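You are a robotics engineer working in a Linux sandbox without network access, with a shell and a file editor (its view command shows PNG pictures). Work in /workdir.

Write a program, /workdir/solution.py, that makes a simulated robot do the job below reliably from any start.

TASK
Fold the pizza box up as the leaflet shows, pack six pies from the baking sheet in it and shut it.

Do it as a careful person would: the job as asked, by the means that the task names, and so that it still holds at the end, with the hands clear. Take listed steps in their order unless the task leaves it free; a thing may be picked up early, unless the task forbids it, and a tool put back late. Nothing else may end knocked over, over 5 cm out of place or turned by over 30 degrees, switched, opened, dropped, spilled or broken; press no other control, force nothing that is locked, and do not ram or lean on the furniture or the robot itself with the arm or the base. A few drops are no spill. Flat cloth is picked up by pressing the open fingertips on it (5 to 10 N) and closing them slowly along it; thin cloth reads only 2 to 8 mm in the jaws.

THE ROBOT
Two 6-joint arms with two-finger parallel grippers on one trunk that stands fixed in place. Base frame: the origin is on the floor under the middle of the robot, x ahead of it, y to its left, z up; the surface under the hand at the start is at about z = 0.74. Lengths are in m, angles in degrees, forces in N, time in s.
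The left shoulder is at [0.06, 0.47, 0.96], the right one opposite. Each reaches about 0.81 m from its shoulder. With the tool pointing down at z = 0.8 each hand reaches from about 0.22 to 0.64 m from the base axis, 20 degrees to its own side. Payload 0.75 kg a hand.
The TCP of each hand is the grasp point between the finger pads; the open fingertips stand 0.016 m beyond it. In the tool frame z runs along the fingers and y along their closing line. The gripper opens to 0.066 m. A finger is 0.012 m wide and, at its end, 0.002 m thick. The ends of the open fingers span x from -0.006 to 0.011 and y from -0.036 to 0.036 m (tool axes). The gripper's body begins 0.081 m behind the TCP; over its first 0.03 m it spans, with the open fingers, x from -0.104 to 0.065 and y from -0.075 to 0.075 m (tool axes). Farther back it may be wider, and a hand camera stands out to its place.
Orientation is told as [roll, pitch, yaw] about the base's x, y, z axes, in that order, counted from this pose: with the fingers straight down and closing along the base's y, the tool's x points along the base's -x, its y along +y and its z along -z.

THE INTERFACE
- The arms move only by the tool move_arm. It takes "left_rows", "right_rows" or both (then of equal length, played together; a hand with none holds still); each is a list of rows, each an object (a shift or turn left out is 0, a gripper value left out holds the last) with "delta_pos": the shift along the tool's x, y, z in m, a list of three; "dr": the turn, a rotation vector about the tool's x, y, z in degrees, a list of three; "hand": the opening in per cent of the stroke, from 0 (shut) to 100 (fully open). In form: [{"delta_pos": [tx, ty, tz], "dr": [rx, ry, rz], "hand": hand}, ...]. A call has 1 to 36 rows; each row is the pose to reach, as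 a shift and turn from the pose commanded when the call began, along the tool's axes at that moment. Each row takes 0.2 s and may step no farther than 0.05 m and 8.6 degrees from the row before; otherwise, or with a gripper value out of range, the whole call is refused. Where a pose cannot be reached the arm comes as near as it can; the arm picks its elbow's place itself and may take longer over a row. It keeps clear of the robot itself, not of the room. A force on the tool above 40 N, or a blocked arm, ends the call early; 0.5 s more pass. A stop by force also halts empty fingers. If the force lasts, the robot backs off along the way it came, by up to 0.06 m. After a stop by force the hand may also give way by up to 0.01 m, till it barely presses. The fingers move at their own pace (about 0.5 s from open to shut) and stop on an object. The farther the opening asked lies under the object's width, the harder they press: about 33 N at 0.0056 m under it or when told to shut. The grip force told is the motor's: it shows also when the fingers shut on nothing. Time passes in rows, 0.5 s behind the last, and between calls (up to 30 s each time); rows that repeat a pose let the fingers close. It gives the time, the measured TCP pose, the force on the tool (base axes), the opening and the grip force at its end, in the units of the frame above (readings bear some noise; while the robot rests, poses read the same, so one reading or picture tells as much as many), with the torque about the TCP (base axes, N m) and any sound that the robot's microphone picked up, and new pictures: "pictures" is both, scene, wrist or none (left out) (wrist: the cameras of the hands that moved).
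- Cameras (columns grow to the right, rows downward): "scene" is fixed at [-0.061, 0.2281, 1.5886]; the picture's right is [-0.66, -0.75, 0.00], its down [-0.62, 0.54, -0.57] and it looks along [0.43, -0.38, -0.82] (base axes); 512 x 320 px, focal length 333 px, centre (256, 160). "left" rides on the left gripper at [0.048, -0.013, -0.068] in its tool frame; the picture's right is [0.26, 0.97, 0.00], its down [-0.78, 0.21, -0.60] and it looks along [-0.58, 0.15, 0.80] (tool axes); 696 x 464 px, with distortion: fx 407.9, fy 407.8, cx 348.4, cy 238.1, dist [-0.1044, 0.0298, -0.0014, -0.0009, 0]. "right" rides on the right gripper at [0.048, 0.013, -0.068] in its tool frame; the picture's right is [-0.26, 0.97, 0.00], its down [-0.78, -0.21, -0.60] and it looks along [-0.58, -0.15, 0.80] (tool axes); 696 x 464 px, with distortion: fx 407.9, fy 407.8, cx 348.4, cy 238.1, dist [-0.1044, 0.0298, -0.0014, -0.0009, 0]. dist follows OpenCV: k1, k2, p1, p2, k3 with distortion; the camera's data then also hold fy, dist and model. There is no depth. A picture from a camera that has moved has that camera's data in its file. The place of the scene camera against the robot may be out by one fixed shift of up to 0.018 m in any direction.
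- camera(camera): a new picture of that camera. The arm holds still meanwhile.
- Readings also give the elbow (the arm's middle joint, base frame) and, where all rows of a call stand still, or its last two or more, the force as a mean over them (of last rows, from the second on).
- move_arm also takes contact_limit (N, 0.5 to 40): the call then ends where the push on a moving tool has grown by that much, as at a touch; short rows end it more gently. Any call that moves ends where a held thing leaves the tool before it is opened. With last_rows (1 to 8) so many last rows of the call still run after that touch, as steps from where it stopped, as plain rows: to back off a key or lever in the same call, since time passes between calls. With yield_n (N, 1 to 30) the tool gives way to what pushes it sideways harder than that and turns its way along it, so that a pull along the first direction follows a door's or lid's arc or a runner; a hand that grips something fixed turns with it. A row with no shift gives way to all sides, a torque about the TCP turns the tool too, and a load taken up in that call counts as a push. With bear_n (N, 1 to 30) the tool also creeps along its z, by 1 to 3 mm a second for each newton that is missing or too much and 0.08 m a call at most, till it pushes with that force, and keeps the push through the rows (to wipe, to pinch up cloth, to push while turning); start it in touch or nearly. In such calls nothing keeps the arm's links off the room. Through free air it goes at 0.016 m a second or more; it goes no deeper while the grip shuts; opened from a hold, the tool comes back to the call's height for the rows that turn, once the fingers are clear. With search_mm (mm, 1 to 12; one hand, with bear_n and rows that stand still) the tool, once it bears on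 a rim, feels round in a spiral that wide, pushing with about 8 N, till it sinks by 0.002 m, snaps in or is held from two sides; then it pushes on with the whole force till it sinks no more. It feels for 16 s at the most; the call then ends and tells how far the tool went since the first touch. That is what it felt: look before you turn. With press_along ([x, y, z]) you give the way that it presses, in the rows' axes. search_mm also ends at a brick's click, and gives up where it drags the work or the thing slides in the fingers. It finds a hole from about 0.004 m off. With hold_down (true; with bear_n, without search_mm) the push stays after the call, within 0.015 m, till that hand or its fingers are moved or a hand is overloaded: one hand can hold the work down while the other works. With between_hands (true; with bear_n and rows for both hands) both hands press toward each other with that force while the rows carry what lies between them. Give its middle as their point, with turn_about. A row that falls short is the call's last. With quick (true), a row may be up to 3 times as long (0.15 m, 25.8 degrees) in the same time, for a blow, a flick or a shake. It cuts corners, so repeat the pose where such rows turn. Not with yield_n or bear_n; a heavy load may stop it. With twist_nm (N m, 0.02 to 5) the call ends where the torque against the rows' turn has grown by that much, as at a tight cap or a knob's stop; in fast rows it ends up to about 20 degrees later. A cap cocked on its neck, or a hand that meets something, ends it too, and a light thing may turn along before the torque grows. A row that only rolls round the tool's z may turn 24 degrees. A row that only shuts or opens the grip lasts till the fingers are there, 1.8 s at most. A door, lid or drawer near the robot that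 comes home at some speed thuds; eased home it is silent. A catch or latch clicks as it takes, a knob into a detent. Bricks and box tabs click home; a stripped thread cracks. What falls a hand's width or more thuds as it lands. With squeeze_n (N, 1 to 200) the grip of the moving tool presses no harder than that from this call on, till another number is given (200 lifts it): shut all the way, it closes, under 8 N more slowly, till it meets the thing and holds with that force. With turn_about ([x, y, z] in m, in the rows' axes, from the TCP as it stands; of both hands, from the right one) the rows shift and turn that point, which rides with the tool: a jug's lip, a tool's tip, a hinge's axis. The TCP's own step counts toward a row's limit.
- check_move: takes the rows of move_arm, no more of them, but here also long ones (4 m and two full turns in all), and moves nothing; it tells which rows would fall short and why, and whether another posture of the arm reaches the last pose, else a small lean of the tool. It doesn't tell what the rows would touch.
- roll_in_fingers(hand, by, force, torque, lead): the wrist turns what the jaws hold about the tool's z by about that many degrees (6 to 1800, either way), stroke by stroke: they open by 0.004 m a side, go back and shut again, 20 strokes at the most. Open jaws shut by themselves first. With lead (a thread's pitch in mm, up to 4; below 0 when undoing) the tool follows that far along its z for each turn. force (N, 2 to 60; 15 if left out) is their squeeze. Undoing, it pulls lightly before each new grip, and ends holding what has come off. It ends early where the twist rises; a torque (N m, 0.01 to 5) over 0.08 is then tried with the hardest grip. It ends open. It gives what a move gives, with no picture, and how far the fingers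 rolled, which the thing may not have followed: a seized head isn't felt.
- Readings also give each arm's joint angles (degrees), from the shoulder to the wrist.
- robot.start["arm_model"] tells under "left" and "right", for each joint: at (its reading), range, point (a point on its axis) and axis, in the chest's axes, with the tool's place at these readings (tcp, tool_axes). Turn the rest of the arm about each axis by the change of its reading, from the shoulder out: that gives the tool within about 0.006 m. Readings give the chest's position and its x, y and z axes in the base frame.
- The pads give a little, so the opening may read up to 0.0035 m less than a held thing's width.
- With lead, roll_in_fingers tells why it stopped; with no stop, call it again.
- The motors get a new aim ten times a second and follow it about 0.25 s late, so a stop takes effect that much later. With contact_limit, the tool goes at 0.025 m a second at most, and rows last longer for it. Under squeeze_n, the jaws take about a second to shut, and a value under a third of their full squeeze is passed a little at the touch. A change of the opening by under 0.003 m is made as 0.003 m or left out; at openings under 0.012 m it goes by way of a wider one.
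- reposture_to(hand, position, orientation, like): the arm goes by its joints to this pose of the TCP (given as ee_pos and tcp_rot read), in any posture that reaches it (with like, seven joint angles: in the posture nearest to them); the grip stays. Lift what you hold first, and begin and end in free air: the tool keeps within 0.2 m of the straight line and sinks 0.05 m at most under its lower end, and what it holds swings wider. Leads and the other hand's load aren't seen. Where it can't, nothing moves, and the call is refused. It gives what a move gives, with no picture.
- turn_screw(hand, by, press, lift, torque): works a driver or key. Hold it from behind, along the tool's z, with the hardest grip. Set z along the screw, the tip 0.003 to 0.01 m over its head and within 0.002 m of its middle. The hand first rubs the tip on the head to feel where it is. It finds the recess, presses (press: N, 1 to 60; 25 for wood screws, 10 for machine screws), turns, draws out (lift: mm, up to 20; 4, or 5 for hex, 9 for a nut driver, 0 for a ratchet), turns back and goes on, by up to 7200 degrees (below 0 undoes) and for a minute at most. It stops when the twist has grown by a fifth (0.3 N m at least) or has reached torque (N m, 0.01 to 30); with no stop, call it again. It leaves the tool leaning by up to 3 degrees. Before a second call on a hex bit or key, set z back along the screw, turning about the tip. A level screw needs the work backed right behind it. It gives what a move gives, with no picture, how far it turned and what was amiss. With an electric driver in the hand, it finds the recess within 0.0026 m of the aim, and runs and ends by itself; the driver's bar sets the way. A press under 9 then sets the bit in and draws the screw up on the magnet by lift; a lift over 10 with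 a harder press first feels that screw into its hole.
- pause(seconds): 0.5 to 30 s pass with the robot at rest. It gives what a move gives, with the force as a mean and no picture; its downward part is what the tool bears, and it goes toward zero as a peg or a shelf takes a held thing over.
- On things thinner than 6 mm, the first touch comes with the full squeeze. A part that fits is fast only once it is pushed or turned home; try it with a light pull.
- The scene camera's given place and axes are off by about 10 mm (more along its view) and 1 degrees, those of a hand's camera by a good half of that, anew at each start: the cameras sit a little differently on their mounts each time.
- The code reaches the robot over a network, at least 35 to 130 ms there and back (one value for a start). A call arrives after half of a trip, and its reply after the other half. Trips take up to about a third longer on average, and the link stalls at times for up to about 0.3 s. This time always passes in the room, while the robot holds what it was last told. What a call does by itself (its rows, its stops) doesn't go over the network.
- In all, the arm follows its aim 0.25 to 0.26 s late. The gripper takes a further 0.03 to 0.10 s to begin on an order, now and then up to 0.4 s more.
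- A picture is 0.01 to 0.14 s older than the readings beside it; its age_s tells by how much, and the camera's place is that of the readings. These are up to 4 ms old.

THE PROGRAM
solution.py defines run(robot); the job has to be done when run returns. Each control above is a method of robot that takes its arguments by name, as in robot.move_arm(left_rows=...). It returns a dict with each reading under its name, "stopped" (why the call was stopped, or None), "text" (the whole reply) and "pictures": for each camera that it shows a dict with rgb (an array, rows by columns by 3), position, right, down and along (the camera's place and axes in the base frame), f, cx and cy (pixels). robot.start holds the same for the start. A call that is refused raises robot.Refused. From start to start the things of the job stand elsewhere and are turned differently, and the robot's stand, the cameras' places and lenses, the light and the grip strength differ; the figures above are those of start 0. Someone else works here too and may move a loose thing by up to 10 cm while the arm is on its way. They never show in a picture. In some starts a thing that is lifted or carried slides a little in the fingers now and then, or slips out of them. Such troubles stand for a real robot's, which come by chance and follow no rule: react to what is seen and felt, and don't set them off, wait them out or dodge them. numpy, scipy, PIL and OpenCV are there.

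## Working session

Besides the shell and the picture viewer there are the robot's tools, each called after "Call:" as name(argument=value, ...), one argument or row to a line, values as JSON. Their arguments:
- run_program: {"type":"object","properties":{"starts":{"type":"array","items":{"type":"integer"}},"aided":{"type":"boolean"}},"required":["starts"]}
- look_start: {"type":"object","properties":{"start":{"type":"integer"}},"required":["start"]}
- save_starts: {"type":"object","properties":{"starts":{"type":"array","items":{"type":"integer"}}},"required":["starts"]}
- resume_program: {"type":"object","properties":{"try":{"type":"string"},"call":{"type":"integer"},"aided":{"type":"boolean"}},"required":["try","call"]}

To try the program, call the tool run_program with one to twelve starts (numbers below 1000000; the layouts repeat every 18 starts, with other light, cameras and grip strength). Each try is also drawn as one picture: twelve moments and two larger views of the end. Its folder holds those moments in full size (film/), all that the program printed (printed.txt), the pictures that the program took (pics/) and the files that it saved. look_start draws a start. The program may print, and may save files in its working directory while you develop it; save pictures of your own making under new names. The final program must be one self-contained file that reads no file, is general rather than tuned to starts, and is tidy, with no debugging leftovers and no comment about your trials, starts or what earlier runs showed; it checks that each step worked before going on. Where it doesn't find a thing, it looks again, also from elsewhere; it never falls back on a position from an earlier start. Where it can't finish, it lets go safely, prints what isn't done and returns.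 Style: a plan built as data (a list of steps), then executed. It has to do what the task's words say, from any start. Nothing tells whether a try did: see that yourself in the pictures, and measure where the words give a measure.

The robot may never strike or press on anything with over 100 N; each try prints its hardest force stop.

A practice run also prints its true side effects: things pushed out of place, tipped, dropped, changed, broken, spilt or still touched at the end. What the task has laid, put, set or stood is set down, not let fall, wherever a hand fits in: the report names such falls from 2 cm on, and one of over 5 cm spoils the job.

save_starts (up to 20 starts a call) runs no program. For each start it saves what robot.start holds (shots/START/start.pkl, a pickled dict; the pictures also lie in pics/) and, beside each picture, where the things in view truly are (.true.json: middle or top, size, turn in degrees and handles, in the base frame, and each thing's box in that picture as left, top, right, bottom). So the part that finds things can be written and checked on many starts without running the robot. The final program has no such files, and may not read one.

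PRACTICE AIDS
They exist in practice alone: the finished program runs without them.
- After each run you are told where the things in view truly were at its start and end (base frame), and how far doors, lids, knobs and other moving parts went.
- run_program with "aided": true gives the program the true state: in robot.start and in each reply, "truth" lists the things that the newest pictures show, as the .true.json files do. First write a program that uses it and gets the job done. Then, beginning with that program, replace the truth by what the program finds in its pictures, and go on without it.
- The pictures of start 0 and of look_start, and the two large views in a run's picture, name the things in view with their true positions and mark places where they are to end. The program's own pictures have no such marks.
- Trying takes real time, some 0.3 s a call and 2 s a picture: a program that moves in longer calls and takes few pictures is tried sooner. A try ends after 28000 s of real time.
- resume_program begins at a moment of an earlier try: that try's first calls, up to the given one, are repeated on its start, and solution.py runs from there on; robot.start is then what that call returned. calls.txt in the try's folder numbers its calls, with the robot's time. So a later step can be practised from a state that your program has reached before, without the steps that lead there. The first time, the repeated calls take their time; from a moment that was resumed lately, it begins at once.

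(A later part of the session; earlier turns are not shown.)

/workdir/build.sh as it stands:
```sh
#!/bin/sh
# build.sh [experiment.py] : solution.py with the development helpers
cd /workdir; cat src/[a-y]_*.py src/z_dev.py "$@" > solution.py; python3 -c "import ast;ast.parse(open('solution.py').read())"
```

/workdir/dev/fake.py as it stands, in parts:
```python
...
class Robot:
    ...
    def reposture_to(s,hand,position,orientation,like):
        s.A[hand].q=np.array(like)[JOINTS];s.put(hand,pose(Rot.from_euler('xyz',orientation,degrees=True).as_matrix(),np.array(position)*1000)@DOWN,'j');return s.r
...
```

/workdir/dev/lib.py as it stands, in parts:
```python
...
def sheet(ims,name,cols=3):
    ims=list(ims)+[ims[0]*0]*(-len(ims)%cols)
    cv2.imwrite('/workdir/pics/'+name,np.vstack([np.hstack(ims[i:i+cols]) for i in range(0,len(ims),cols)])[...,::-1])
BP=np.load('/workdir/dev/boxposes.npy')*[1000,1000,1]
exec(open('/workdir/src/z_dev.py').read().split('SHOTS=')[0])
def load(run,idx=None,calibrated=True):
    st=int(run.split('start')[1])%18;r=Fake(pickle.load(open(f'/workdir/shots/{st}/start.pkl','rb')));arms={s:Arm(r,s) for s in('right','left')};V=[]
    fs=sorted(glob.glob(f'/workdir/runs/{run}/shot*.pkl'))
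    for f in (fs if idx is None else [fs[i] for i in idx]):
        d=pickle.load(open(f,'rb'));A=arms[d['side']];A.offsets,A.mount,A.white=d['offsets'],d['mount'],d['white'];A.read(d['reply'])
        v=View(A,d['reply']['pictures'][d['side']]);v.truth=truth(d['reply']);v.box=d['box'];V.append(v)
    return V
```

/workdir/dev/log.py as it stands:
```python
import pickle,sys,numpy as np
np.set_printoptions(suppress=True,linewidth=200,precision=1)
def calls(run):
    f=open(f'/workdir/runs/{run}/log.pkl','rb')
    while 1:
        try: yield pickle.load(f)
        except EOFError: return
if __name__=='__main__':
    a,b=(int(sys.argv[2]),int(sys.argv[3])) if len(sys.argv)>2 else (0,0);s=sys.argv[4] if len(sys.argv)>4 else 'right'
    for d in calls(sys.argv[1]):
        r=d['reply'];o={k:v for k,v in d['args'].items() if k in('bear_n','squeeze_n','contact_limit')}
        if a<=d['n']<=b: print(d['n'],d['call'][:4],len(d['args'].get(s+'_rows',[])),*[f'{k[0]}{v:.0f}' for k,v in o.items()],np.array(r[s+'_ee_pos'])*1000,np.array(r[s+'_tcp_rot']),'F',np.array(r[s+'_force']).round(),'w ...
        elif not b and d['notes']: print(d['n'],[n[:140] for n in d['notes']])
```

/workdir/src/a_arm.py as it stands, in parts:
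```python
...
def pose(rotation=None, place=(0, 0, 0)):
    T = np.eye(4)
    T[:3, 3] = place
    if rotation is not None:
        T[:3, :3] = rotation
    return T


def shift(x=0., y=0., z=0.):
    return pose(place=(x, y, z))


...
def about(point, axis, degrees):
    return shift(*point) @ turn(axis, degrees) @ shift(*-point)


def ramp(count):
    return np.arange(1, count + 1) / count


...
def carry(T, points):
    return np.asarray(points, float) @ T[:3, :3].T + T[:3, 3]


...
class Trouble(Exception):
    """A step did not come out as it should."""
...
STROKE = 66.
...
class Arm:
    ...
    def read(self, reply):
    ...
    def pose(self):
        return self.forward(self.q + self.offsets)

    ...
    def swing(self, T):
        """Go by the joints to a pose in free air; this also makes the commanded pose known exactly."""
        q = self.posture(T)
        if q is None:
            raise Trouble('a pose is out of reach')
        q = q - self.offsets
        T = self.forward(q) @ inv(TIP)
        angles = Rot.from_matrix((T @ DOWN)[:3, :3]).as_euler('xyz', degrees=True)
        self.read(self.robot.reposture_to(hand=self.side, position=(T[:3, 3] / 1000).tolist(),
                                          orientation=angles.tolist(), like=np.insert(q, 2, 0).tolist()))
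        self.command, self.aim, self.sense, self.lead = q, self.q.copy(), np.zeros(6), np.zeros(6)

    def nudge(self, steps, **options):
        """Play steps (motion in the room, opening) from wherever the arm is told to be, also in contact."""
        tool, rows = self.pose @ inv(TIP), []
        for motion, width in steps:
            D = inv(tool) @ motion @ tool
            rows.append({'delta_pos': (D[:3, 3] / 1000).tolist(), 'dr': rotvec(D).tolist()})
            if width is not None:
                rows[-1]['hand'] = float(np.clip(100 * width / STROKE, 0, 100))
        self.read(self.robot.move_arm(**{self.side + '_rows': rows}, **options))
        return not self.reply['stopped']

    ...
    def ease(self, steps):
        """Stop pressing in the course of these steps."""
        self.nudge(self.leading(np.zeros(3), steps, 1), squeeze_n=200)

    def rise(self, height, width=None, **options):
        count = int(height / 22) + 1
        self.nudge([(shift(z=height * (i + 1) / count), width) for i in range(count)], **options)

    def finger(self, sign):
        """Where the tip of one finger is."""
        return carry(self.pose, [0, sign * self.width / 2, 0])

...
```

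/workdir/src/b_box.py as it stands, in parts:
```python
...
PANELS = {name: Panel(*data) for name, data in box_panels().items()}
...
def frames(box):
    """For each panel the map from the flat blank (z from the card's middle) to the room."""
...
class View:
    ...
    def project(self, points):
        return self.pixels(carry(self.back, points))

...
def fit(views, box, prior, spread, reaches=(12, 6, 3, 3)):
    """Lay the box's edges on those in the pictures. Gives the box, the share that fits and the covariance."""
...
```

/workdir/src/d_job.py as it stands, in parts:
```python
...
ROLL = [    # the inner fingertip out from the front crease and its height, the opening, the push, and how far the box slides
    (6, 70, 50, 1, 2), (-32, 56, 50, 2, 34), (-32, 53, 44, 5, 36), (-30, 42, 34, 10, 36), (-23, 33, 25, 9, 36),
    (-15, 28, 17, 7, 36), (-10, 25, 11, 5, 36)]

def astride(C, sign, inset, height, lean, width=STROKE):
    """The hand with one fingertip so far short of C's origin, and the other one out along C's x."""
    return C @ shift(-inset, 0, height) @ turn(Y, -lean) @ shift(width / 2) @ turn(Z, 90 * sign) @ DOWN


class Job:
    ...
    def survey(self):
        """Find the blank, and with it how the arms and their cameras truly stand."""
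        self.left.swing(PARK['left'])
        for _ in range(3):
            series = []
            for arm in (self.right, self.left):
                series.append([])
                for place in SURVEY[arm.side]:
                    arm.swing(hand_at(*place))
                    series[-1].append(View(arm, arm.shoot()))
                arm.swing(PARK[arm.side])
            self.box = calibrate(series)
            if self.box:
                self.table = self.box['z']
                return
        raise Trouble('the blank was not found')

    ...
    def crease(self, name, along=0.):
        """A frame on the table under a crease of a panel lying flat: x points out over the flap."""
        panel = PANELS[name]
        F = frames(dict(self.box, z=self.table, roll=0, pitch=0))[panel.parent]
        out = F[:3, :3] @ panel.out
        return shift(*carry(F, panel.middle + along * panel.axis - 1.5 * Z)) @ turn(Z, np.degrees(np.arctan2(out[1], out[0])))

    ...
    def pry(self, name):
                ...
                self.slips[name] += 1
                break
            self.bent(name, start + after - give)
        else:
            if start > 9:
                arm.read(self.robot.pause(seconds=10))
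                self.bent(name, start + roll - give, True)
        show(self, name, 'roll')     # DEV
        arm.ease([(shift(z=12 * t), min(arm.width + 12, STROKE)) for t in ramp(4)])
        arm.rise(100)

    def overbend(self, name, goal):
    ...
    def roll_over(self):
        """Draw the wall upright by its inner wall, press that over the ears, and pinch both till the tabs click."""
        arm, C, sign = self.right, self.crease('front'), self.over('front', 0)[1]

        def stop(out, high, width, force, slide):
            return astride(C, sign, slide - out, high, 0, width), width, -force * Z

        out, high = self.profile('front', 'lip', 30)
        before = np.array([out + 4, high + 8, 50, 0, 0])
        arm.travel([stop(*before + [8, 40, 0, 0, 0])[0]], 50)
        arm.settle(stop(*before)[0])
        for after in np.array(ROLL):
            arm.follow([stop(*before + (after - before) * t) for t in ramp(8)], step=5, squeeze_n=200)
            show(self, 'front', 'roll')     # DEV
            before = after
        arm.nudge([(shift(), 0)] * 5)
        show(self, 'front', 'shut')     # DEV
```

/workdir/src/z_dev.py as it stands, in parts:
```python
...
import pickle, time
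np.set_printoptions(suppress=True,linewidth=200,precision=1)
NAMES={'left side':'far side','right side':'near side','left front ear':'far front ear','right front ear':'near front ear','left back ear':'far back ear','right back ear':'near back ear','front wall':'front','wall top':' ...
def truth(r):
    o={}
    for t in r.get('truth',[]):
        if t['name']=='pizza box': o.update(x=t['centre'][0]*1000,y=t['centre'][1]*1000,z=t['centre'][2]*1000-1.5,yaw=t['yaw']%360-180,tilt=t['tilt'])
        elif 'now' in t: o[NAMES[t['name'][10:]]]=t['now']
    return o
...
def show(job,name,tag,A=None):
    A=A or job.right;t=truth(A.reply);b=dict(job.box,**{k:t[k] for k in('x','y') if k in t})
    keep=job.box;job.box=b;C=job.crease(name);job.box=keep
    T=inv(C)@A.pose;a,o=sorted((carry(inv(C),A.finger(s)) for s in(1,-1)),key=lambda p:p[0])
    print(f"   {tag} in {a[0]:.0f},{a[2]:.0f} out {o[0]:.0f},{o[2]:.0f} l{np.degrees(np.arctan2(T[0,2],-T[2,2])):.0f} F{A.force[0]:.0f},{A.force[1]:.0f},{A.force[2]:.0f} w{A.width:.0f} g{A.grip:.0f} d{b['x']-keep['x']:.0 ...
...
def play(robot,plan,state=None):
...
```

Call:
resume_program(
  try="026_start0",
  call=148,
  aided=true,
)

```text
start 0: the program crashed; ended at 684 s after 175 calls; force stops 0; side effects: none; picture: runs/048_start0/film.png
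truly, at the start (base frame, m): pizza box middle [0.368, -0.277, 0.741], turned 178.0 degrees; pie middle [0.316, 0.184, 0.755], turned -74.0 degrees; pizza box inside top [0.368, -0.279, 0.743], turned 178.0 degrees; pie middle [0.413, 0.118, 0.755], turned 138.0 degrees; pie middle [0.479, 0.215, 0.755], turned -148.0 degrees; pie middle [0.331, 0.102, 0.755], turned 175.0 degrees; pie middle [0.494, 0.134, 0.755], turned 101.0 degrees; pie middle [0.397, 0.2, 0.755], turned -111.0 degrees; baking sheet middle [0.405, 0.159, 0.744], turned 101.0 degrees; pizza box front wall middle [0.373, -0.145, 0.741], turned to -0.0 degrees (shut 90.0, open 0.0); pizza box wall top middle [0.374, -0.116, 0.741], turned to -0.0 degrees (shut 90.0, open 0.0); pizza box right front ear middle [0.246, -0.14, 0.741], turned to -0.0 degrees (shut 90.0, open 0.0); pizza box inner wall middle [0.375, -0.088, 0.741], turned to 0.0 degrees (shut 90.0, open 0.0); pizza box right side middle [0.241, -0.273, 0.741], turned to 0.0 degrees (shut 90.0, open 0.0); pizza box left front ear middle [0.5, -0.149, 0.741], turned to -0.0 degrees (shut 90.0, open 0.0); pizza box left side middle [0.495, -0.281, 0.741], turned to 0.0 degrees (shut 90.0, open 0.0)
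truly, at the end (base frame, m): pizza box middle [0.397, -0.264, 0.742], turned 179.0 degrees; pie middle [0.316, 0.184, 0.755], turned -74.0 degrees; pizza box inside top [0.397, -0.266, 0.743], turned 179.0 degrees; pie middle [0.413, 0.118, 0.755], turned 138.0 degrees; pie middle [0.479, 0.215, 0.755], turned -148.0 degrees; pie middle [0.331, 0.102, 0.755], turned 175.0 degrees; pie middle [0.494, 0.134, 0.755], turned 101.0 degrees; pie middle [0.397, 0.2, 0.755], turned -111.0 degrees; pizza box inner wall middle [0.399, -0.087, 0.767], turned to 5.0 degrees (shut 90.0, open 0.0); pizza box wall top middle [0.399, -0.104, 0.744], turned to 49.9 degrees (shut 90.0, open 0.0); pizza box left front ear middle [0.481, -0.149, 0.773], turned to 64.2 degrees (shut 90.0, open 0.0); pizza box front wall middle [0.398, -0.132, 0.742], turned to -0.1 degrees (shut 90.0, open 0.0); pizza box right front ear middle [0.316, -0.153, 0.774], turned to 75.7 degrees (shut 90.0, open 0.0); pizza box left side middle [0.505, -0.265, 0.766], turned to 75.2 degrees (shut 90.0, open 0.0); pizza box right side middle [0.288, -0.263, 0.766], turned to 72.7 degrees (shut 90.0, open 0.0); pizza box left back ear middle [0.477, -0.377, 0.773], turned to 72.2 degrees (shut 90.0, open 0.0)
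truly, parts that move: pizza box front wall turns from 90 (shut) to 0 (open) degrees: -0 at the start, -5.7 to 0.5 on the way, -0.1 at the end; pizza box wall top turns from 90 (shut) to 0 (open) degrees: -0 at the start, -0 to 87.5 on the way, 49.9 at the end; pizza box right front ear turns from 90 (shut) to 0 (open) degrees: -0 at the start, -33.4 to 129.4 on the way, 75.7 at the end; pizza box inner wall turns from 90 (shut) to 0 (open) degrees: 0 at the start, -1.3 to 16.6 on the way, 5 at the end; pizza box right side turns from 90 (shut) to 0 (open) degrees: 0 at the start, 0 to 149.4 on the way, 72.7 at the end; pizza box left front ear turns from 90 (shut) to 0 (open) degrees: -0 at the start, -68.5 to 112.9 on the way, 64.2 at the end; pizza box left side turns from 90 (shut) to 0 (open) degrees: 0 at the start, 0 to 157.6 on the way, 75.2 at the end; pizza box right back ear turns from 90 (shut) to 0 (open) degrees: -0.2 at the start, -34 to 115 on the way, 65.8 at the end
ar back ear'),('fold_ear','near back ear'),('fold_ear','far front ear'),('fold_ear','near front ear'),
    ~~~~^^^^^^^^^^^^^^^^^^^^^^^^^^^^^^^^^^^^^^^^^^^^^^^^^^^^^^^^^^^^^^^^^^^^^^^^^^^^^^^^^^^^^^^^^^^^^^^^^^^^^^^^^^^^^^^^^^^^^^^^^^^^^^^^^^^^^^^^^^^^^^^^^^^^^^^^^^^^^^^^^^^^^^^^^^^^^^^^^^^^^^^^^^^^^^^^^^^^^^^^^^^^^^^^^^^^^^^^^^^^^^^^^^^^^^^^^^^^^^^^^^^^^^^^^^^^^^^^^^^^^^^^^^^^^^
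      (watch,'top','lip'),('raise_flap','top',122),(watch,'top','far side','near side'),('inspect','front'),('pry','front'),('inspect','front'),('pry','front'),('inspect','front'),('pry','front'),('inspect','front'),('square','far side'),('square','near side'),('inspect','front'),(watch,'top','lip','far front ear','near front ear','near side'),('roll_over',)],'/workdir/runs/026_start0/state148.pkl')
      ^^^^^^^^^^^^^^^^^^^^^^^^^^^^^^^^^^^^^^^^^^^^^^^^^^^^^^^^^^^^^^^^^^^^^^^^^^^^^^^^^^^^^^^^^^^^^^^^^^^^^^^^^^^^^^^^^^^^^^^^^^^^^^^^^^^^^^^^^^^^^^^^^^^^^^^^^^^^^^^^^^^^^^^^^^^^^^^^^^^^^^^^^^^^^^^^^^^^^^^^^^^^^^^^^^^^^^^^^^^^^^^^^^^^^^^^^^^^^^^^^^^^^^^^^^^^^^^^^^^^^^^^^^^^^^^^^^^^^^^^^^^^^^^^^^^^^^^^^^^^^^^^^^^^^^^^^^^^^^^^^^^^^^^^^^^^^^^^^^^^^^^^^^^^^^^^^^^^^^^^^^^^^^^^^^^^^^^^^^^^^^^^^^^^^^^^^^^^
  File "solution.py", line 978, in play
    try: f(*args)
         ~^^^^^^^
  File "solution.py", line 841, in raise_flap
    elif self.overbend(name, angle):
         ~~~~~~~~~~~~~^^^^^^^^^^^^^
  File "solution.py", line 811, in overbend
    arm.travel([self.over(name, height, 0, inset, width)[0] for height in (100, 60, 22)], width)
    ~~~~~~~~~~^^^^^^^^^^^^^^^^^^^^^^^^^^^^^^^^^^^^^^^^^^^^^^^^^^^^^^^^^^^^^^^^^^^^^^^^^^^^^^^^^^
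  File "solution.py", line 208, in travel
    if not self.follow([(T, width, None) for T in poses], **options):
           ~~~~~~~~~~~^^^^^^^^^^^^^^^^^^^^^^^^^^^^^^^^^^^^^^^^^^^^^^
  File "solution.py", line 203, in follow
    return self.send(commands, widths, **options)
           ~~~~~~~~~^^^^^^^^^^^^^^^^^^^^^^^^^^^^^
  File "solution.py", line 178, in send
    self.read(self.robot.move_arm(**{self.side + '_rows': rows}, **options))
              ~~~~~~~~~~~~~~~~~~~^^^^^^^^^^^^^^^^^^^^^^^^^^^^^^^^^^^^^^^^^^
  File "solution.py", line 960, in f
    s.n+=1;r=getattr(s.robot,k)(**a)
             ~~~~~~~~~~~~~~~~~~^^^^^
           ~~~~~~~~~~~~^^
Refused: row 1 steps farther than a row can; nothing moved
```

```bash
cd /workdir; grep -v '^   \(press\|close\|lean\|over\|turn\|open\)' runs/048_start0/printed.txt | cut -c1-150 | head -42; python3 dev/log.py 048_start0 319 324; ls runs/048_start0/state*; cd dev;  python3 -c "
from log import calls
import numpy as np
L=list(calls('048_start0'))
for d in L[-3:]: print(d['n'],d['call'],d['cmd']['right'],d['reply']['right_joint angles'])
"
```

```text
== raise_flap far side 157 @ 148
   back in -38,3 out 16,10 l7 F-1,-3,25 w54 g0 d-14,-6,0 a92.9 
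== raise_flap near side 157 @ 166
   # 178 stopped in row 6 (right hand): the held thing left
   back in -35,3 out 17,11 l9 F-7,0,22 w53 g0 d0,-4,-0 a89.0 
== fix @ 187
== inspect far side @ 187
== move_box 407 -271 3 @ 189
== watch far side near side @ 196
== fold_ear far back ear @ 196
== fold_ear near back ear @ 215
== fold_ear far front ear @ 233
== fold_ear near front ear @ 252
== watch top lip @ 270
== raise_flap top 122 @ 270
   roll in -5,3 out 34,46 l48 F-5,-1,30 w58 g4 d1,-5,0 a43.3 top=43.3 lip=14.6 
   roll in 4,4 out 35,43 l51 F-4,2,29 w50 g9 d1,-4,-0 a50.8 top=50.8 lip=16.5 
   roll in -8,3 out 16,33 l50 F-6,-5,27 w38 g0 d0,-2,-0 a87.5 top=87.5 lip=14.9 
   # 321 stopped (right hand): the held thing left the tool
Traceback (most recent call last):
  File "solution.py", line 989, in run
    play(robot,[('raise_flap','far side',157),('raise_flap','near side',157),(fix,),('inspect','far side'),('move_box',407,-271,3),(watch,'far side','
    ~~~~^^^^^^^^^^^^^^^^^^^^^^^^^^^^^^^^^^^^^^^^^^^^^^^^^^^^^^^^^^^^^^^^^^^^^^^^^^^^^^^^^^^^^^^^^^^^^^^^^^^^^^^^^^^^^^^^^^^^^^^^^^^^^^^^^^^^^^^^^^^^^^
  File "solution.py", line 978, in play
    try: f(*args)
         ~^^^^^^^
  File "solution.py", line 841, in raise_flap
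    elif self.overbend(name, angle):
         ~~~~~~~~~~~~~^^^^^^^^^^^^^
  File "solution.py", line 811, in overbend
    arm.travel([self.over(name, height, 0, inset, width)[0] for height in (100, 60, 22)], width)
    ~~~~~~~~~~^^^^^^^^^^^^^^^^^^^^^^^^^^^^^^^^^^^^^^^^^^^^^^^^^^^^^^^^^^^^^^^^^^^^^^^^^^^^^^^^^^
  File "solution.py", line 208, in travel
    if not self.follow([(T, width, None) for T in poses], **options):
           ~~~~~~~~~~~^^^^^^^^^^^^^^^^^^^^^^^^^^^^^^^^^^^^^^^^^^^^^^
  File "solution.py", line 203, in follow
319 move 4 s200 [ 404.  -117.2  773.8] [50.5 -0.5  2.6] F [-0.  0. -1.] w50.8 g2 
320 move 5 [ 404.  -116.5  874. ] [50.6 -0.5  1.7] F [ 3.  2. -5.] w51.8 g8 
321 repo 0 [ 396.2 -108.5  873.8] [46.  -0.2  5. ] F [ 2.  1. -0.] w50.4 g0 ['stopped (right hand): the held thing left the tool; the commanded pose is now the measured one']
322 move 1 s200 [ 395.9 -108.3  873.7] [46.2  0.   4.8] F [ 3.  2. -0.] w65.9 g0 
runs/048_start0/state166.pkl
runs/048_start0/state187.pkl
runs/048_start0/state189.pkl
runs/048_start0/state196.pkl
runs/048_start0/state215.pkl
runs/048_start0/state233.pkl
runs/048_start0/state252.pkl
runs/048_start0/state270.pkl
320 move_arm [47.8 44.8 75.7 -1.8 58.3 46.9] [29.8, 25.2, 0.0, 107.9, 72.7, 45.3, -26.3]
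321 reposture_to [47.8 44.8 75.7 -1.8 58.3 46.9] [32.0, 25.2, 0.0, 104.9, 63.5, 45.7, -18.3]
322 move_arm [48.2 37.  69.2 -1.6 74.5 47.1] [32.1, 25.2, 0.0, 105.0, 63.8, 45.6, -18.4]
```

```bash
cd /workdir; cat > dev/tr.py <<'E'
# python3 tr.py RUN a b name... : true angles over the calls
import sys
from log import calls
exec(open('/workdir/src/z_dev.py').read().split('SHOTS=')[0].replace('np.set_printoptions','dict'))
run,a,b=sys.argv[1],int(sys.argv[2]),int(sys.argv[3]);names=[n.replace('_',' ') for n in sys.argv[4:]];last=None
for d in calls(run):
    if a<=d['n']<=b:
        t=truth(d['reply']);v=[round(t[n]) if n in t else None for n in names]
        if v!=last: print(d['n'],*v,end=' | ')
        last=v
print()
E
cd dev; python3 tr.py 048_start0 148 252 far_side far_front_ear far_back_ear;  python3 tr.py 048_start0 310 323 x y z tilt top; cd ..
python3 - <<'E'
s=open('src/a_arm.py').read()
a=s.index("        self.read(self.robot.reposture_to(");b=s.index("    def nudge")
s=s[:a]+'''        for _ in range(3):
            self.read(self.robot.reposture_to(hand=self.side, position=(T[:3, 3] / 1000).tolist(),
                                              orientation=angles.tolist(), like=np.insert(q, 2, 0).tolist()))
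            if not self.reply['stopped']:
                self.command, self.aim, self.sense, self.lead = q, self.q.copy(), np.zeros(6), np.zeros(6)
                return
        raise Trouble('the arm is blocked')

'''+s[b:]
open('src/a_arm.py','w').write(s)
s=open('src/d_job.py').read()
s=s.replace("""        arm.ease([(shift(z=12 * t), min(arm.width + 12, STROKE)) for t in ramp(4)])
        arm.rise(100)
""","""        spare = STROKE - arm.width
        away = 10 * Z - sign * spare / 2 * arm.pose[:3, 1]
        arm.ease([(shift(*away * t), arm.width + spare * t) for t in ramp(6)])
        show(self, name, 'free')     # DEV
        arm.rise(100, STROKE)
""")
open('src/d_job.py','w').write(s)
E
cat > exp/e1.py <<'E'
def run(robot):
    global VERBOSE,QUIET
    VERBOSE=50;QUIET=1
    play(robot,[(watch,'top','lip'),('raise_flap','top',122),(watch,'top','far side','near side'),('inspect','front'),('pry','front'),('inspect','front'),('pry','front'),('inspect','front'),('pry','front'),('inspect','front'),
    ('square','far side'),('square','near side'),('inspect','front'),(watch,'top','lip','far front ear','near front ear','near side'),('roll_over',)],'/workdir/runs/048_start0/state270.pkl')
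E
./build.sh exp/e1.py
```

```text
149 75 0 0 | 156 93 0 0 | 157 113 0 0 | 158 129 0 0 | 159 142 -10 -10 | 160 145 -19 -19 | 161 147 -24 -24 | 162 158 -68 -68 | 163 103 -37 -37 | 164 93 -37 -37 | 167 93 -37 None | 188 93 -37 -37 | 191 91 -37 -37 | 192 90 -37 -37 | 197 90 -37 None | 199 85 -37 -33 | 200 84 -37 -26 | 201 84 -37 -27 | 202 84 -37 -26 | 203 84 -37 -25 | 206 88 -37 4 | 207 81 -36 64 | 208 70 -17 101 | 209 70 -12 123 | 211 70 -12 73 | 212 76 None 73 | 216 76 -18 73 | 218 76 None 73 | 224 77 None 73 | 225 78 None 73 | 227 79 None 72 | 232 79 -23 72 | 236 79 -22 72 | 237 79 -21 72 | 238 79 -23 72 | 243 87 3 72 | 244 78 62 72 | 245 69 99 72 | 246 69 112 72 | 247 69 113 72 | 248 69 68 72 | 249 75 65 72 | 
310 399 -273 740 0 26 | 314 399 -274 740 0 26 | 315 399 -274 740 0 46 | 316 399 -274 740 0 63 | 317 399 -273 740 0 86 | 318 399 -273 740 0 88 | 319 401 -271 742 1 76 | 320 398 -267 816 12 69 | 321 397 -264 740 0 50 | 
```

Call:
resume_program(
  try="048_start0",
  call=270,
  aided=true,
)

```text
start 0: the program ran to its end; ended at 859 s after 132 calls; force stops 3, the hardest at 41 N; side effects: pie box inner is still touched; picture: runs/049_start0/film.png
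truly, at the start (base frame, m): pizza box middle [0.368, -0.277, 0.741], turned 178.0 degrees; pie middle [0.316, 0.184, 0.755], turned -74.0 degrees; pizza box inside top [0.368, -0.279, 0.743], turned 178.0 degrees; pie middle [0.413, 0.118, 0.755], turned 138.0 degrees; pie middle [0.479, 0.215, 0.755], turned -148.0 degrees; pie middle [0.331, 0.102, 0.755], turned 175.0 degrees; pie middle [0.494, 0.134, 0.755], turned 101.0 degrees; pie middle [0.397, 0.2, 0.755], turned -111.0 degrees; baking sheet middle [0.405, 0.159, 0.744], turned 101.0 degrees; pizza box front wall middle [0.373, -0.145, 0.741], turned to -0.0 degrees (shut 90.0, open 0.0); pizza box wall top middle [0.374, -0.116, 0.741], turned to -0.0 degrees (shut 90.0, open 0.0); pizza box right front ear middle [0.246, -0.14, 0.741], turned to -0.0 degrees (shut 90.0, open 0.0); pizza box inner wall middle [0.375, -0.088, 0.741], turned to 0.0 degrees (shut 90.0, open 0.0); pizza box right side middle [0.241, -0.273, 0.741], turned to 0.0 degrees (shut 90.0, open 0.0); pizza box left front ear middle [0.5, -0.149, 0.741], turned to -0.0 degrees (shut 90.0, open 0.0); pizza box left side middle [0.495, -0.281, 0.741], turned to 0.0 degrees (shut 90.0, open 0.0)
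truly, at the end (base frame, m): pizza box middle [0.398, -0.276, 0.742], turned 176.0 degrees; pie middle [0.316, 0.184, 0.755], turned -74.0 degrees; pizza box inside top [0.398, -0.278, 0.743], turned 176.0 degrees; pie middle [0.413, 0.118, 0.755], turned 138.0 degrees; pie middle [0.479, 0.215, 0.755], turned -148.0 degrees; pie middle [0.331, 0.102, 0.755], turned 175.0 degrees; pie middle [0.494, 0.134, 0.755], turned 101.0 degrees; pie middle [0.397, 0.2, 0.755], turned -111.0 degrees; pizza box inner wall middle [0.405, -0.191, 0.792], turned to 6.6 degrees (shut 90.0, open 0.0); pizza box wall top middle [0.407, -0.163, 0.792], turned to 96.5 degrees (shut 90.0, open 0.0); pizza box front wall middle [0.407, -0.165, 0.767], turned to 77.5 degrees (shut 90.0, open 0.0); pizza box left side middle [0.499, -0.284, 0.767], turned to 91.8 degrees (shut 90.0, open 0.0); pizza box right side middle [0.297, -0.268, 0.767], turned to 90.3 degrees (shut 90.0, open 0.0); pizza box left back ear middle [0.463, -0.394, 0.766], turned to 71.8 degrees (shut 90.0, open 0.0); pizza box right back ear middle [0.314, -0.385, 0.767], turned to 65.3 degrees (shut 90.0, open 0.0); pizza box back wall middle [0.388, -0.408, 0.742], turned to -0.0 degrees (shut 90.0, open 0.0)
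truly, parts that move: pizza box front wall turns from 90 (shut) to 0 (open) degrees: -0 at the start, -1.4 to 94.8 on the way, 77.5 at the end; pizza box wall top turns from 90 (shut) to 0 (open) degrees: -0 at the start, -0 to 123.9 on the way, 96.5 at the end; pizza box right front ear turns from 90 (shut) to 0 (open) degrees: -0 at the start, -33.4 to 129.4 on the way, 89 at the end; pizza box inner wall turns from 90 (shut) to 0 (open) degrees: 0 at the start, -1.4 to 14.7 on the way, 6.6 at the end; pizza box right side turns from 90 (shut) to 0 (open) degrees: 0 at the start, 0 to 149.4 on the way, 90.3 at the end; pizza box left front ear turns from 90 (shut) to 0 (open) degrees: -0 at the start, -68.5 to 117.5 on the way, 89.3 at the end; pizza box left side turns from 90 (shut) to 0 (open) degrees: 0 at the start, 0 to 157.6 on the way, 91.8 at the end; pizza box right back ear turns from 90 (shut) to 0 (open) degrees: -0.2 at the start, -34 to 115 on the way, 65.3 at the end
ar side=73.5 
   free in 4,9 out 45,61 l52 F2,0,-5 w66 g0 d-1,-7,-1 a40.6 top=74.4 far side=75.4 near side=73.5 
== inspect front @ 363
== pry front @ 365
   press in -6,3 out 45,2 l-0 F7,10,20 w51 g0 d-2,-4,-1 a39.6 top=72.6 far side=75.4 near side=73.5 
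   close in -5,3 out 26,2 l-1 F5,4,24 w31 g3 d-2,-4,-1 a58.4 top=72.3 far side=74.2 near side=73.5 
   roll in -0,3 out 21,22 l40 F-4,0,28 w28 g0 d-2,-4,-1 a94.6 top=60.4 far side=75.5 near side=76.5 
   free in -0,4 out 50,47 l40 F-0,1,-3 w66 g0 d-2,-6,-1 a52.6 top=62.8 far side=75.6 near side=76.5 
== inspect front @ 378
== square far side @ 380
   square in -1,22 out 0,22 l4 F8,4,-3 w2 g33 d1,-2,1 t1 a92.0 top=62.8 far side=92.0 near side=None 
   free in -16,88 out 7,89 l4 F3,-0,-3 w24 g0 d1,-2,1 a91.9 top=62.8 far side=91.9 near side=76.6 
== square near side @ 385
   square in -3,23 out -1,23 l4 F-6,-5,6 w2 g34 d-1,-1,-0 a92.0 top=62.8 far side=None near side=92.0 
   free in -12,81 out 12,83 l5 F0,-0,-4 w24 g0 d-1,-1,-0 a89.1 top=62.8 far side=91.9 near side=89.1 
== inspect front @ 390
== watch top lip far front ear near front ear near side @ 392
== roll_over @ 392
   roll in 7,73 out 57,73 l0 F6,7,-2 w50 g0 d-0,-2,-0 a52.8 top=81.7 lip=1.2 far front ear=88.6 near front ear=86.4 near side=88.7 
   roll in -35,60 out 15,60 l0 F6,5,-1 w50 g0 d-1,-29,-0 a77.9 top=92.3 lip=2.7 far front ear=89.3 near front ear=88.8 near side=88.3 
   roll in -38,55 out 6,56 l0 F4,5,0 w44 g0 d-1,-29,-0 a79.7 top=94.0 lip=4.3 far front ear=89.3 near front ear=91.0 near side=89.1 
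   roll in -31,52 out 3,53 l1 F-6,-4,33 w34 g3 d-1,-29,-0 a78.9 top=97.0 lip=5.4 far front ear=89.3 near front ear=89.0 near side=90.2 
   # 399 stopped in row 8 (right hand): the force on the to
   roll in -24,53 out 2,53 l2 F-3,-1,2 w25 g0 d-1,-28,-0 a78.8 top=96.1 lip=6.6 far front ear=89.3 near front ear=89.0 near side=90.2  the force on the tool passed 
   # 400 stopped in row 8 (right hand): the force on the to
   roll in -19,53 out 2,53 l2 F-1,-2,4 w21 g2 d-0,-28,-0 a78.6 top=96.0 lip=7.0 far front ear=89.3 near front ear=89.0 near side=90.3  the force on the tool passed 
   # 401 stopped in row 8 (right hand): the force on the to
   roll in -18,53 out -2,53 l1 F-2,-2,5 w17 g2 d1,-26,-0 a78.0 top=95.5 lip=8.3 far front ear=89.3 near front ear=89.0 near side=90.3  the force on the tool passed 
   shut in -19,53 out -19,53 l2 F2,1,4 w0 g24 d2,-17,-0 a77.5 top=96.5 lip=6.6 far front ear=89.3 near front ear=89.0 near side=90.3 
== end @ 402
```

```bash
cd /workdir
python3 - <<'E'
s=open('src/d_job.py').read()
a=s.index("    (6, 70, 50, 1, 2)");b=s.index("def astride")
s=s[:a]+'''    (6, 70, 60, 1, 2), (-32, 56, 60, 2, 32), (-32, 52, 60, 6, 32), (-30, 42, 54, 12, 32), (-24, 34, 34, 10, 32),
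    (-15, 28, 19, 7, 32), (-10, 25, 12, 5, 32)]


'''+s[b:]
s=s.replace("high + 8, 50, 0, 0])","high + 8, 60, 0, 0])").replace("[8, 40, 0, 0, 0])[0]], 50)","[8, 40, 0, 0, 0])[0]], 60)")
s=s.replace("""        show(self, 'front', 'shut')     # DEV
""","""        show(self, 'front', 'shut')     # DEV
        arm.nudge([(shift(), 4 * k) for k in range(3, 9)])
        show(self, 'front', 'open')     # DEV
""")
open('src/d_job.py','w').write(s)
E
cat > exp/e1.py <<'E'
def run(robot):
    global VERBOSE,QUIET
    VERBOSE=150;QUIET=1
    play(robot,[('inspect','front'),(watch,'top','lip','far front ear','near front ear','near side'),('roll_over',)],'/workdir/runs/049_start0/state390.pkl')
E
./build.sh exp/e1.py; ls runs/049_start0/state*
```

```text
runs/049_start0/state270.pkl
runs/049_start0/state333.pkl
runs/049_start0/state335.pkl
runs/049_start0/state347.pkl
runs/049_start0/state349.pkl
runs/049_start0/state363.pkl
runs/049_start0/state365.pkl
runs/049_start0/state378.pkl
runs/049_start0/state380.pkl
runs/049_start0/state385.pkl
runs/049_start0/state390.pkl
runs/049_start0/state392.pkl
runs/049_start0/state402.pkl
```

Call:
resume_program(
  try="049_start0",
  call=390,
  aided=true,
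)

```text
start 0: the program ran to its end; ended at 863 s after 15 calls; force stops 0; side effects: pie box inner is still touched; picture: runs/050_start0/film.png
truly, at the start (base frame, m): pizza box middle [0.368, -0.277, 0.741], turned 178.0 degrees; pie middle [0.316, 0.184, 0.755], turned -74.0 degrees; pizza box inside top [0.368, -0.279, 0.743], turned 178.0 degrees; pie middle [0.413, 0.118, 0.755], turned 138.0 degrees; pie middle [0.479, 0.215, 0.755], turned -148.0 degrees; pie middle [0.331, 0.102, 0.755], turned 175.0 degrees; pie middle [0.494, 0.134, 0.755], turned 101.0 degrees; pie middle [0.397, 0.2, 0.755], turned -111.0 degrees; baking sheet middle [0.405, 0.159, 0.744], turned 101.0 degrees; pizza box front wall middle [0.373, -0.145, 0.741], turned to -0.0 degrees (shut 90.0, open 0.0); pizza box wall top middle [0.374, -0.116, 0.741], turned to -0.0 degrees (shut 90.0, open 0.0); pizza box right front ear middle [0.246, -0.14, 0.741], turned to -0.0 degrees (shut 90.0, open 0.0); pizza box inner wall middle [0.375, -0.088, 0.741], turned to 0.0 degrees (shut 90.0, open 0.0); pizza box right side middle [0.241, -0.273, 0.741], turned to 0.0 degrees (shut 90.0, open 0.0); pizza box left front ear middle [0.5, -0.149, 0.741], turned to -0.0 degrees (shut 90.0, open 0.0); pizza box left side middle [0.495, -0.281, 0.741], turned to 0.0 degrees (shut 90.0, open 0.0)
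truly, at the end (base frame, m): pizza box middle [0.398, -0.288, 0.742], turned 176.0 degrees; pie middle [0.316, 0.184, 0.755], turned -74.0 degrees; pizza box inside top [0.398, -0.289, 0.743], turned 176.0 degrees; pie middle [0.413, 0.118, 0.755], turned 138.0 degrees; pie middle [0.479, 0.215, 0.755], turned -148.0 degrees; pie middle [0.331, 0.102, 0.755], turned 175.0 degrees; pie middle [0.494, 0.134, 0.755], turned 101.0 degrees; pie middle [0.397, 0.2, 0.755], turned -111.0 degrees; pizza box wall top middle [0.407, -0.183, 0.792], turned to 96.6 degrees (shut 90.0, open 0.0); pizza box inner wall middle [0.405, -0.202, 0.772], turned to 47.6 degrees (shut 90.0, open 0.0); pizza box front wall middle [0.407, -0.181, 0.767], turned to 88.4 degrees (shut 90.0, open 0.0); pizza box left side middle [0.499, -0.295, 0.767], turned to 91.5 degrees (shut 90.0, open 0.0); pizza box right side middle [0.297, -0.28, 0.767], turned to 90.3 degrees (shut 90.0, open 0.0); pizza box left back ear middle [0.463, -0.405, 0.766], turned to 71.8 degrees (shut 90.0, open 0.0); pizza box right back ear middle [0.314, -0.396, 0.767], turned to 65.4 degrees (shut 90.0, open 0.0); pizza box back wall middle [0.388, -0.419, 0.742], turned to -0.0 degrees (shut 90.0, open 0.0)
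truly, parts that move: pizza box front wall turns from 90 (shut) to 0 (open) degrees: -0 at the start, -1.4 to 94.8 on the way, 88.4 at the end; pizza box wall top turns from 90 (shut) to 0 (open) degrees: -0 at the start, -0 to 123.9 on the way, 96.6 at the end; pizza box right front ear turns from 90 (shut) to 0 (open) degrees: -0 at the start, -0 to 116.1 on the way, 89.5 at the end; pizza box inner wall turns from 90 (shut) to 0 (open) degrees: 0 at the start, -1.4 to 62.3 on the way, 47.6 at the end; pizza box right side turns from 90 (shut) to 0 (open) degrees: 0 at the start, 0 to 92 on the way, 90.3 at the end; pizza box left front ear turns from 90 (shut) to 0 (open) degrees: -0 at the start, -0 to 117.5 on the way, 89.6 at the end; pizza box left side turns from 90 (shut) to 0 (open) degrees: 0 at the start, 0 to 92 on the way, 91.5 at the end; pizza box left back ear turns from 90 (shut) to 0 (open) degrees: 72.4 at the start, 71.8 to 72.4 on the way, 71.8 at the end
== inspect front @ 390
== watch top lip far front ear near front ear near side @ 392
== roll_over @ 392
   roll in 8,73 out 68,73 l0 F6,7,-2 w60 g0 d-1,-2,-0 a52.8 top=80.8 lip=1.1 far front ear=88.6 near front ear=86.5 near side=88.7 
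   roll in -36,59 out 24,60 l1 F6,6,-1 w60 g0 d-3,-26,-0 a78.7 top=92.0 lip=3.0 far front ear=89.3 near front ear=89.2 near side=88.3 
   roll in -40,50 out 20,50 l0 F1,1,8 w60 g0 d-3,-26,-0 a81.5 top=94.6 lip=9.0 far front ear=89.4 near front ear=91.0 near side=90.2 
   roll in -42,34 out 12,33 l-1 F-2,-1,6 w53 g0 d-3,-24,-0 a83.9 top=81.3 lip=41.7 far front ear=89.4 near front ear=90.0 near side=90.3 
   # 401 stopped in row 8 (right hand): the held thing left the tool; the commanded pose is now the measured one
   roll in -28,28 out 5,28 l-0 F-1,-1,-0 w32 g4 d-4,-28,-0 a88.3 top=97.7 lip=39.2 far front ear=89.6 near front ear=89.5 near side=90.3  the held thing left the tool;
   roll in -14,29 out 5,29 l0 F-4,-4,2 w20 g7 d-1,-33,-0 a88.7 top=97.9 lip=58.0 far front ear=89.6 near front ear=89.6 near side=90.3 
   roll in -13,28 out 4,28 l0 F-3,-3,5 w18 g26 d0,-31,-0 a88.8 top=97.3 lip=62.0 far front ear=89.6 near front ear=89.6 near side=90.3 
   shut in -13,28 out 4,28 l0 F-2,-3,4 w18 g27 d0,-31,-0 a88.8 top=97.1 lip=62.3 far front ear=89.6 near front ear=89.6 near side=90.3 
   open in -21,29 out 11,29 l1 F-1,-2,2 w32 g1 d1,-29,-0 a88.4 top=96.6 lip=47.6 far front ear=89.6 near front ear=89.5 near side=90.3 
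== end @ 405
```

```bash
cd /workdir/dev; cat > t3.py <<'E'
from lib import *
V=load('049_start0',[0])+load('046_start0',[10])
ims=[]
for v in V:
    t=v.truth;b=dict(v.box);b.update({k:t[k] for k in PANELS if k in t})
    b,sh,_=fit([v],b,b,dict(x=5,y=5,yaw=2,z=2,roll=.5,pitch=.5));print(sh)
    F=frames(b)['base'];xs=np.arange(20,110,.15);ys=np.arange(225,90,-.15)
    P=np.stack(np.broadcast_arrays(xs[None],ys[:,None],1.5),-1)
    px=v.project(carry(F,P)).astype(np.float32);im=cv2.remap(v.rgb,px[...,0],px[...,1],cv2.INTER_CUBIC).clip(0,255).astype(np.uint8)
    for y in (220,215,212,164.6,157.7,106.6,102,97.5):
        r=int((225-y)/.15);im[r,::6]=(0,255,255);cv2.putText(im,str(y),(2,r),0,.4,(255,255,0))
    ims.append(im)
sheet(ims,'tabs.png',2)
E
OMP_NUM_THREADS=1 python3 t3.py
```

```text
0.6101694915254238
0.7166666666666667
```

View /workdir/pics/tabs.png

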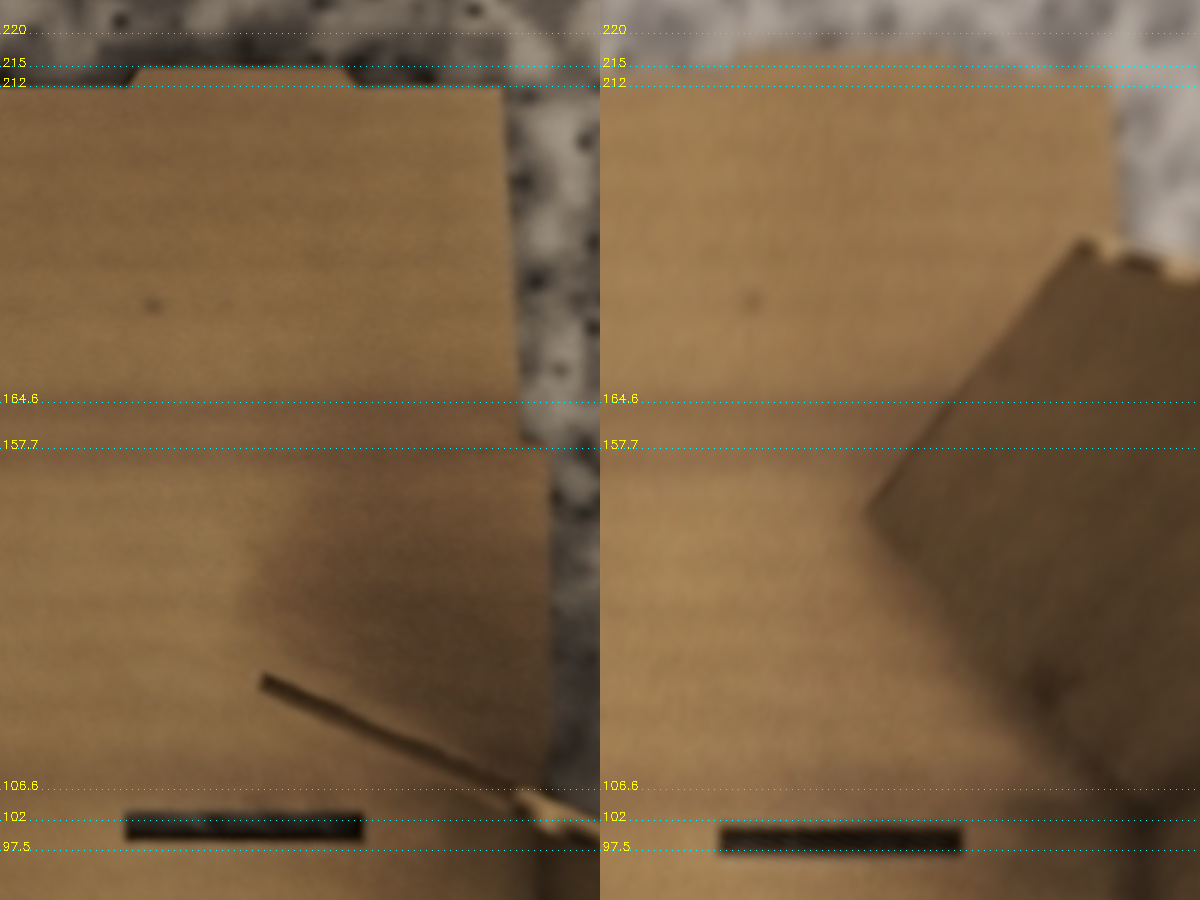

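```bash
cd /workdir; python3 dev/log.py 050_start0 397 405; ls runs/050_start0/film; cd dev; python3 -c "
from log import calls
for d in calls('050_start0'):
    if d['n']==404:
        print(d['reply']['text'][-700:])
        for t in d['reply']['truth']:
            if 'box' in t['name']: print({k:v for k,v in t.items() if k!='box'})
"; python3 -c "
import cv2
im=cv2.imread('/workdir/runs/050_start0/film.png');print(im.shape);cv2.imwrite('/workdir/pics/e.png',im[600:])"
```

```text
397 move 8 s200 [ 411.8 -120.9  828.9] [-1.1 -1.  -1.2] F [ 6.  7. -2.] w59.8 g0 
398 move 16 s200 [ 406.4 -188.3  815. ] [-0.7 -0.8 -0.9] F [ 6.  6. -1.] w59.8 g0 
399 move 8 s200 [ 405.4 -192.5  805.7] [-1.2 -0.4 -0.7] F [1. 1. 8.] w59.8 g0 
400 move 8 s200 [ 404.4 -194.8  789.1] [-1.9  0.2 -0.7] F [-2. -1.  6.] w53.3 g0 
401 move 8 s200 [ 402.5 -195.2  784.1] [-1.7  0.5 -0.8] F [-1. -1. -0.] w32.4 g4 ['stopped in row 8 (right hand): the held thing left the tool; the commanded pose is now the measured one']
402 move 9 s200 [ 407.  -193.6  784.6] [-1.3 -0.7 -1. ] F [-4. -4.  2.] w19.8 g7 
403 move 8 s200 [ 408.6 -191.5  784.3] [-1.3 -1.  -1. ] F [-3. -3.  5.] w17.6 g26 
404 move 5 [ 408.7 -191.4  784.3] [-1.2 -1.  -1. ] F [-2. -3.  4.] w17.6 g27 
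405 move 6 [ 410.2 -190.2  784.9] [-0.9 -1.2 -0.7] F [-1. -2.  2.] w32.0 g1 
00_565s.png
01_596s.png
02_596s.png
03_634s.png
04_671s.png
05_708s.png
06_708s.png
07_746s.png
08_786s.png
09_828s.png
10_828s.png
11_863s.png
[0.01, 0.0, 0.01]
left_gripper_width: 0.0659
left_grip_force: 0.0
left_joint angles: [29.9, -12.7, 0.0, 117.1, 0.2, 76.5, 30.0]
left_elbow: [0.053, 0.4738, 1.266]
right_ee_pos: [0.4087, -0.1914, 0.7843]
right_tcp_rot: [-1.2, -1.0, -1.0]
right_force: [-2.4, -2.6, 4.5]
right_mean force: [-2.89, -2.38, 4.87]
right_moment: [-0.53, 0.18, -0.04]
right_gripper_width: 0.0176
right_grip_force: 26.9
right_joint angles: [39.3, 33.7, 0.0, 96.2, -2.0, 50.2, 41.6]
right_elbow: [0.2271, -0.3331, 1.176]
right joints allow a turn about the tool's z of: [130.0, -210.0]
chest position: [0.0, 0.0, 0.9599]
chest axes: [[1.0, 0.0, 0.0001], [0.0, 1.0, 0.0], [-0.0001, 0.0, 1.0]]
stops so far: 3, the hardest at 65 N
{'name': 'pizza box', 'centre': [0.397, -0.29, 0.741], 'size': [0.203, 0.213, 0.003], 'yaw': 176.0, 'tilt': 0, 'foot_top_z': [0.74, 0.743]}
{'name': 'pizza box inside', 'top': [0.397, -0.292, 0.743], 'size': [0.176, 0.176], 'yaw': 176.0}
{'name': 'pizza box wall top', 'centre': [0.405, -0.187, 0.792], 'moves': 'turns', 'axis': [1.0, -0.08, 0.0], 'pivot': [0.406, -0.183, 0.792], 'now': 97.1, 'shut_open': [90.0, 0.0]}
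{'name': 'pizza box inner wall', 'centre': [0.404, -0.199, 0.768], 'handles': [[0.404, -0.205, 0.752]], 'moves': 'turns', 'axis': [1.0, -0.08, 0.0], 'pivot': [0.405, -0.19, 0.792], 'now': 62.3, 'shut_open': [90.0, 0.0]}
{'name': 'pizza box front wall', 'centre': [0.406, -0.184, 0.767], 'moves': 'turns', 'axis': [1.0, -0.08, 0.0], 'pivot': [0.405, -0.184, 0.741], 'now': 88.8, 'shut_open': [90.0, 0.0]}
{'name': 'pizza box left front ear', 'centre': [0.477, -0.193, 0.766], 'handles': [[0.454, -0.191, 0.755]], 'moves': 'turns', 'axis': [-0.03, 0.0, 1.0], 'pivot': [0.506, -0.195, 0.768], 'now': 89.6, 'shut_open': [90.0, 0.0]}
{'name': 'pizza box right front ear', 'centre': [0.333, -0.182, 0.767], 'handles': [[0.356, -0.183, 0.762]], 'moves': 'turns', 'axis': [-0.01, 0.0, -1.0], 'pivot': [0.304, -0.18, 0.768], 'now': 89.6, 'shut_open': [90.0, 0.0]}
{'name': 'pizza box left side', 'centre': [0.498, -0.298, 0.767], 'moves': 'turns', 'axis': [-0.08, -1.0, 0.0], 'pivot': [0.498, -0.298, 0.741], 'now': 91.5, 'shut_open': [90.0, 0.0]}
{'name': 'pizza box right side', 'centre': [0.296, -0.282, 0.767], 'moves': 'turns', 'axis': [0.08, 1.0, 0.0], 'pivot': [0.296, -0.282, 0.741], 'now': 90.3, 'shut_open': [90.0, 0.0]}
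{'name': 'pizza box left back ear', 'centre': [0.462, -0.408, 0.766], 'handles': [[0.441, -0.413, 0.756]], 'moves': 'turns', 'axis': [0.03, 0.0, -1.0], 'pivot': [0.49, -0.401, 0.768], 'now': 71.8, 'shut_open': [90.0, 0.0]}
(1000, 1280, 3)
```

View /workdir/pics/e.png

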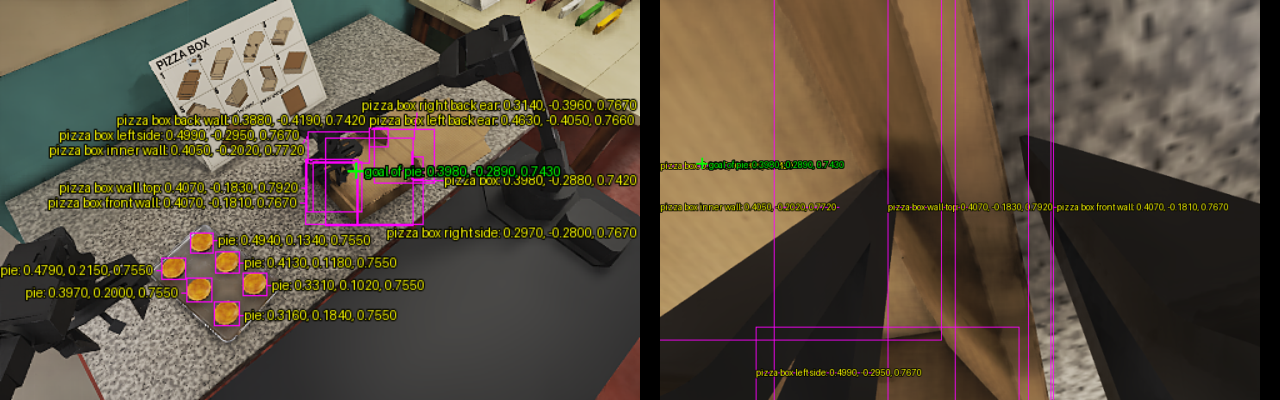

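```bash
cd /workdir; python3 - <<'E'
s=open('src/d_job.py').read()
a=s.index("    (6, 70, 60, 1, 2)");b=s.index("def astride")
s=s[:a]+'''    (6, 70, 60, 1, 2), (-32, 56, 60, 2, 32), (-32, 52, 60, 6, 32), (-32, 42, 56, 10, 30), (-37, 27, 46, 6, 28),
    (-32, 17, 35, 3, 28), (-25, 11, 27, 2, 28)]


'''+s[b:]
s=s.replace("""        arm.nudge([(shift(), 4 * k) for k in range(3, 9)])
        show(self, 'front', 'open')     # DEV
""","")
open('src/d_job.py','w').write(s)
E
cat > exp/e1.py <<'E'
def rock(job):
    A=job.right;C=job.crease('front')
    for d in (6,6,-6,-6,-6,-6,6,6):
        if A.width<11: break
        A.nudge([(about(A.finger(1)/2+A.finger(-1)/2,C[:3,1],d*t),0) for t in ramp(3)]);show(job,'front','rock')
def opening(job):
    A=job.right;A.nudge([(shift(),4*k) for k in range(4,9)]);show(job,'front','open')
def run(robot):
    global VERBOSE,QUIET
    VERBOSE=150;QUIET=1
    play(robot,[('inspect','front'),(watch,'top','lip','near side'),('roll_over',),(rock,),(opening,)],'/workdir/runs/049_start0/state390.pkl')
E
./build.sh exp/e1.py
```

```text
(no output)
```

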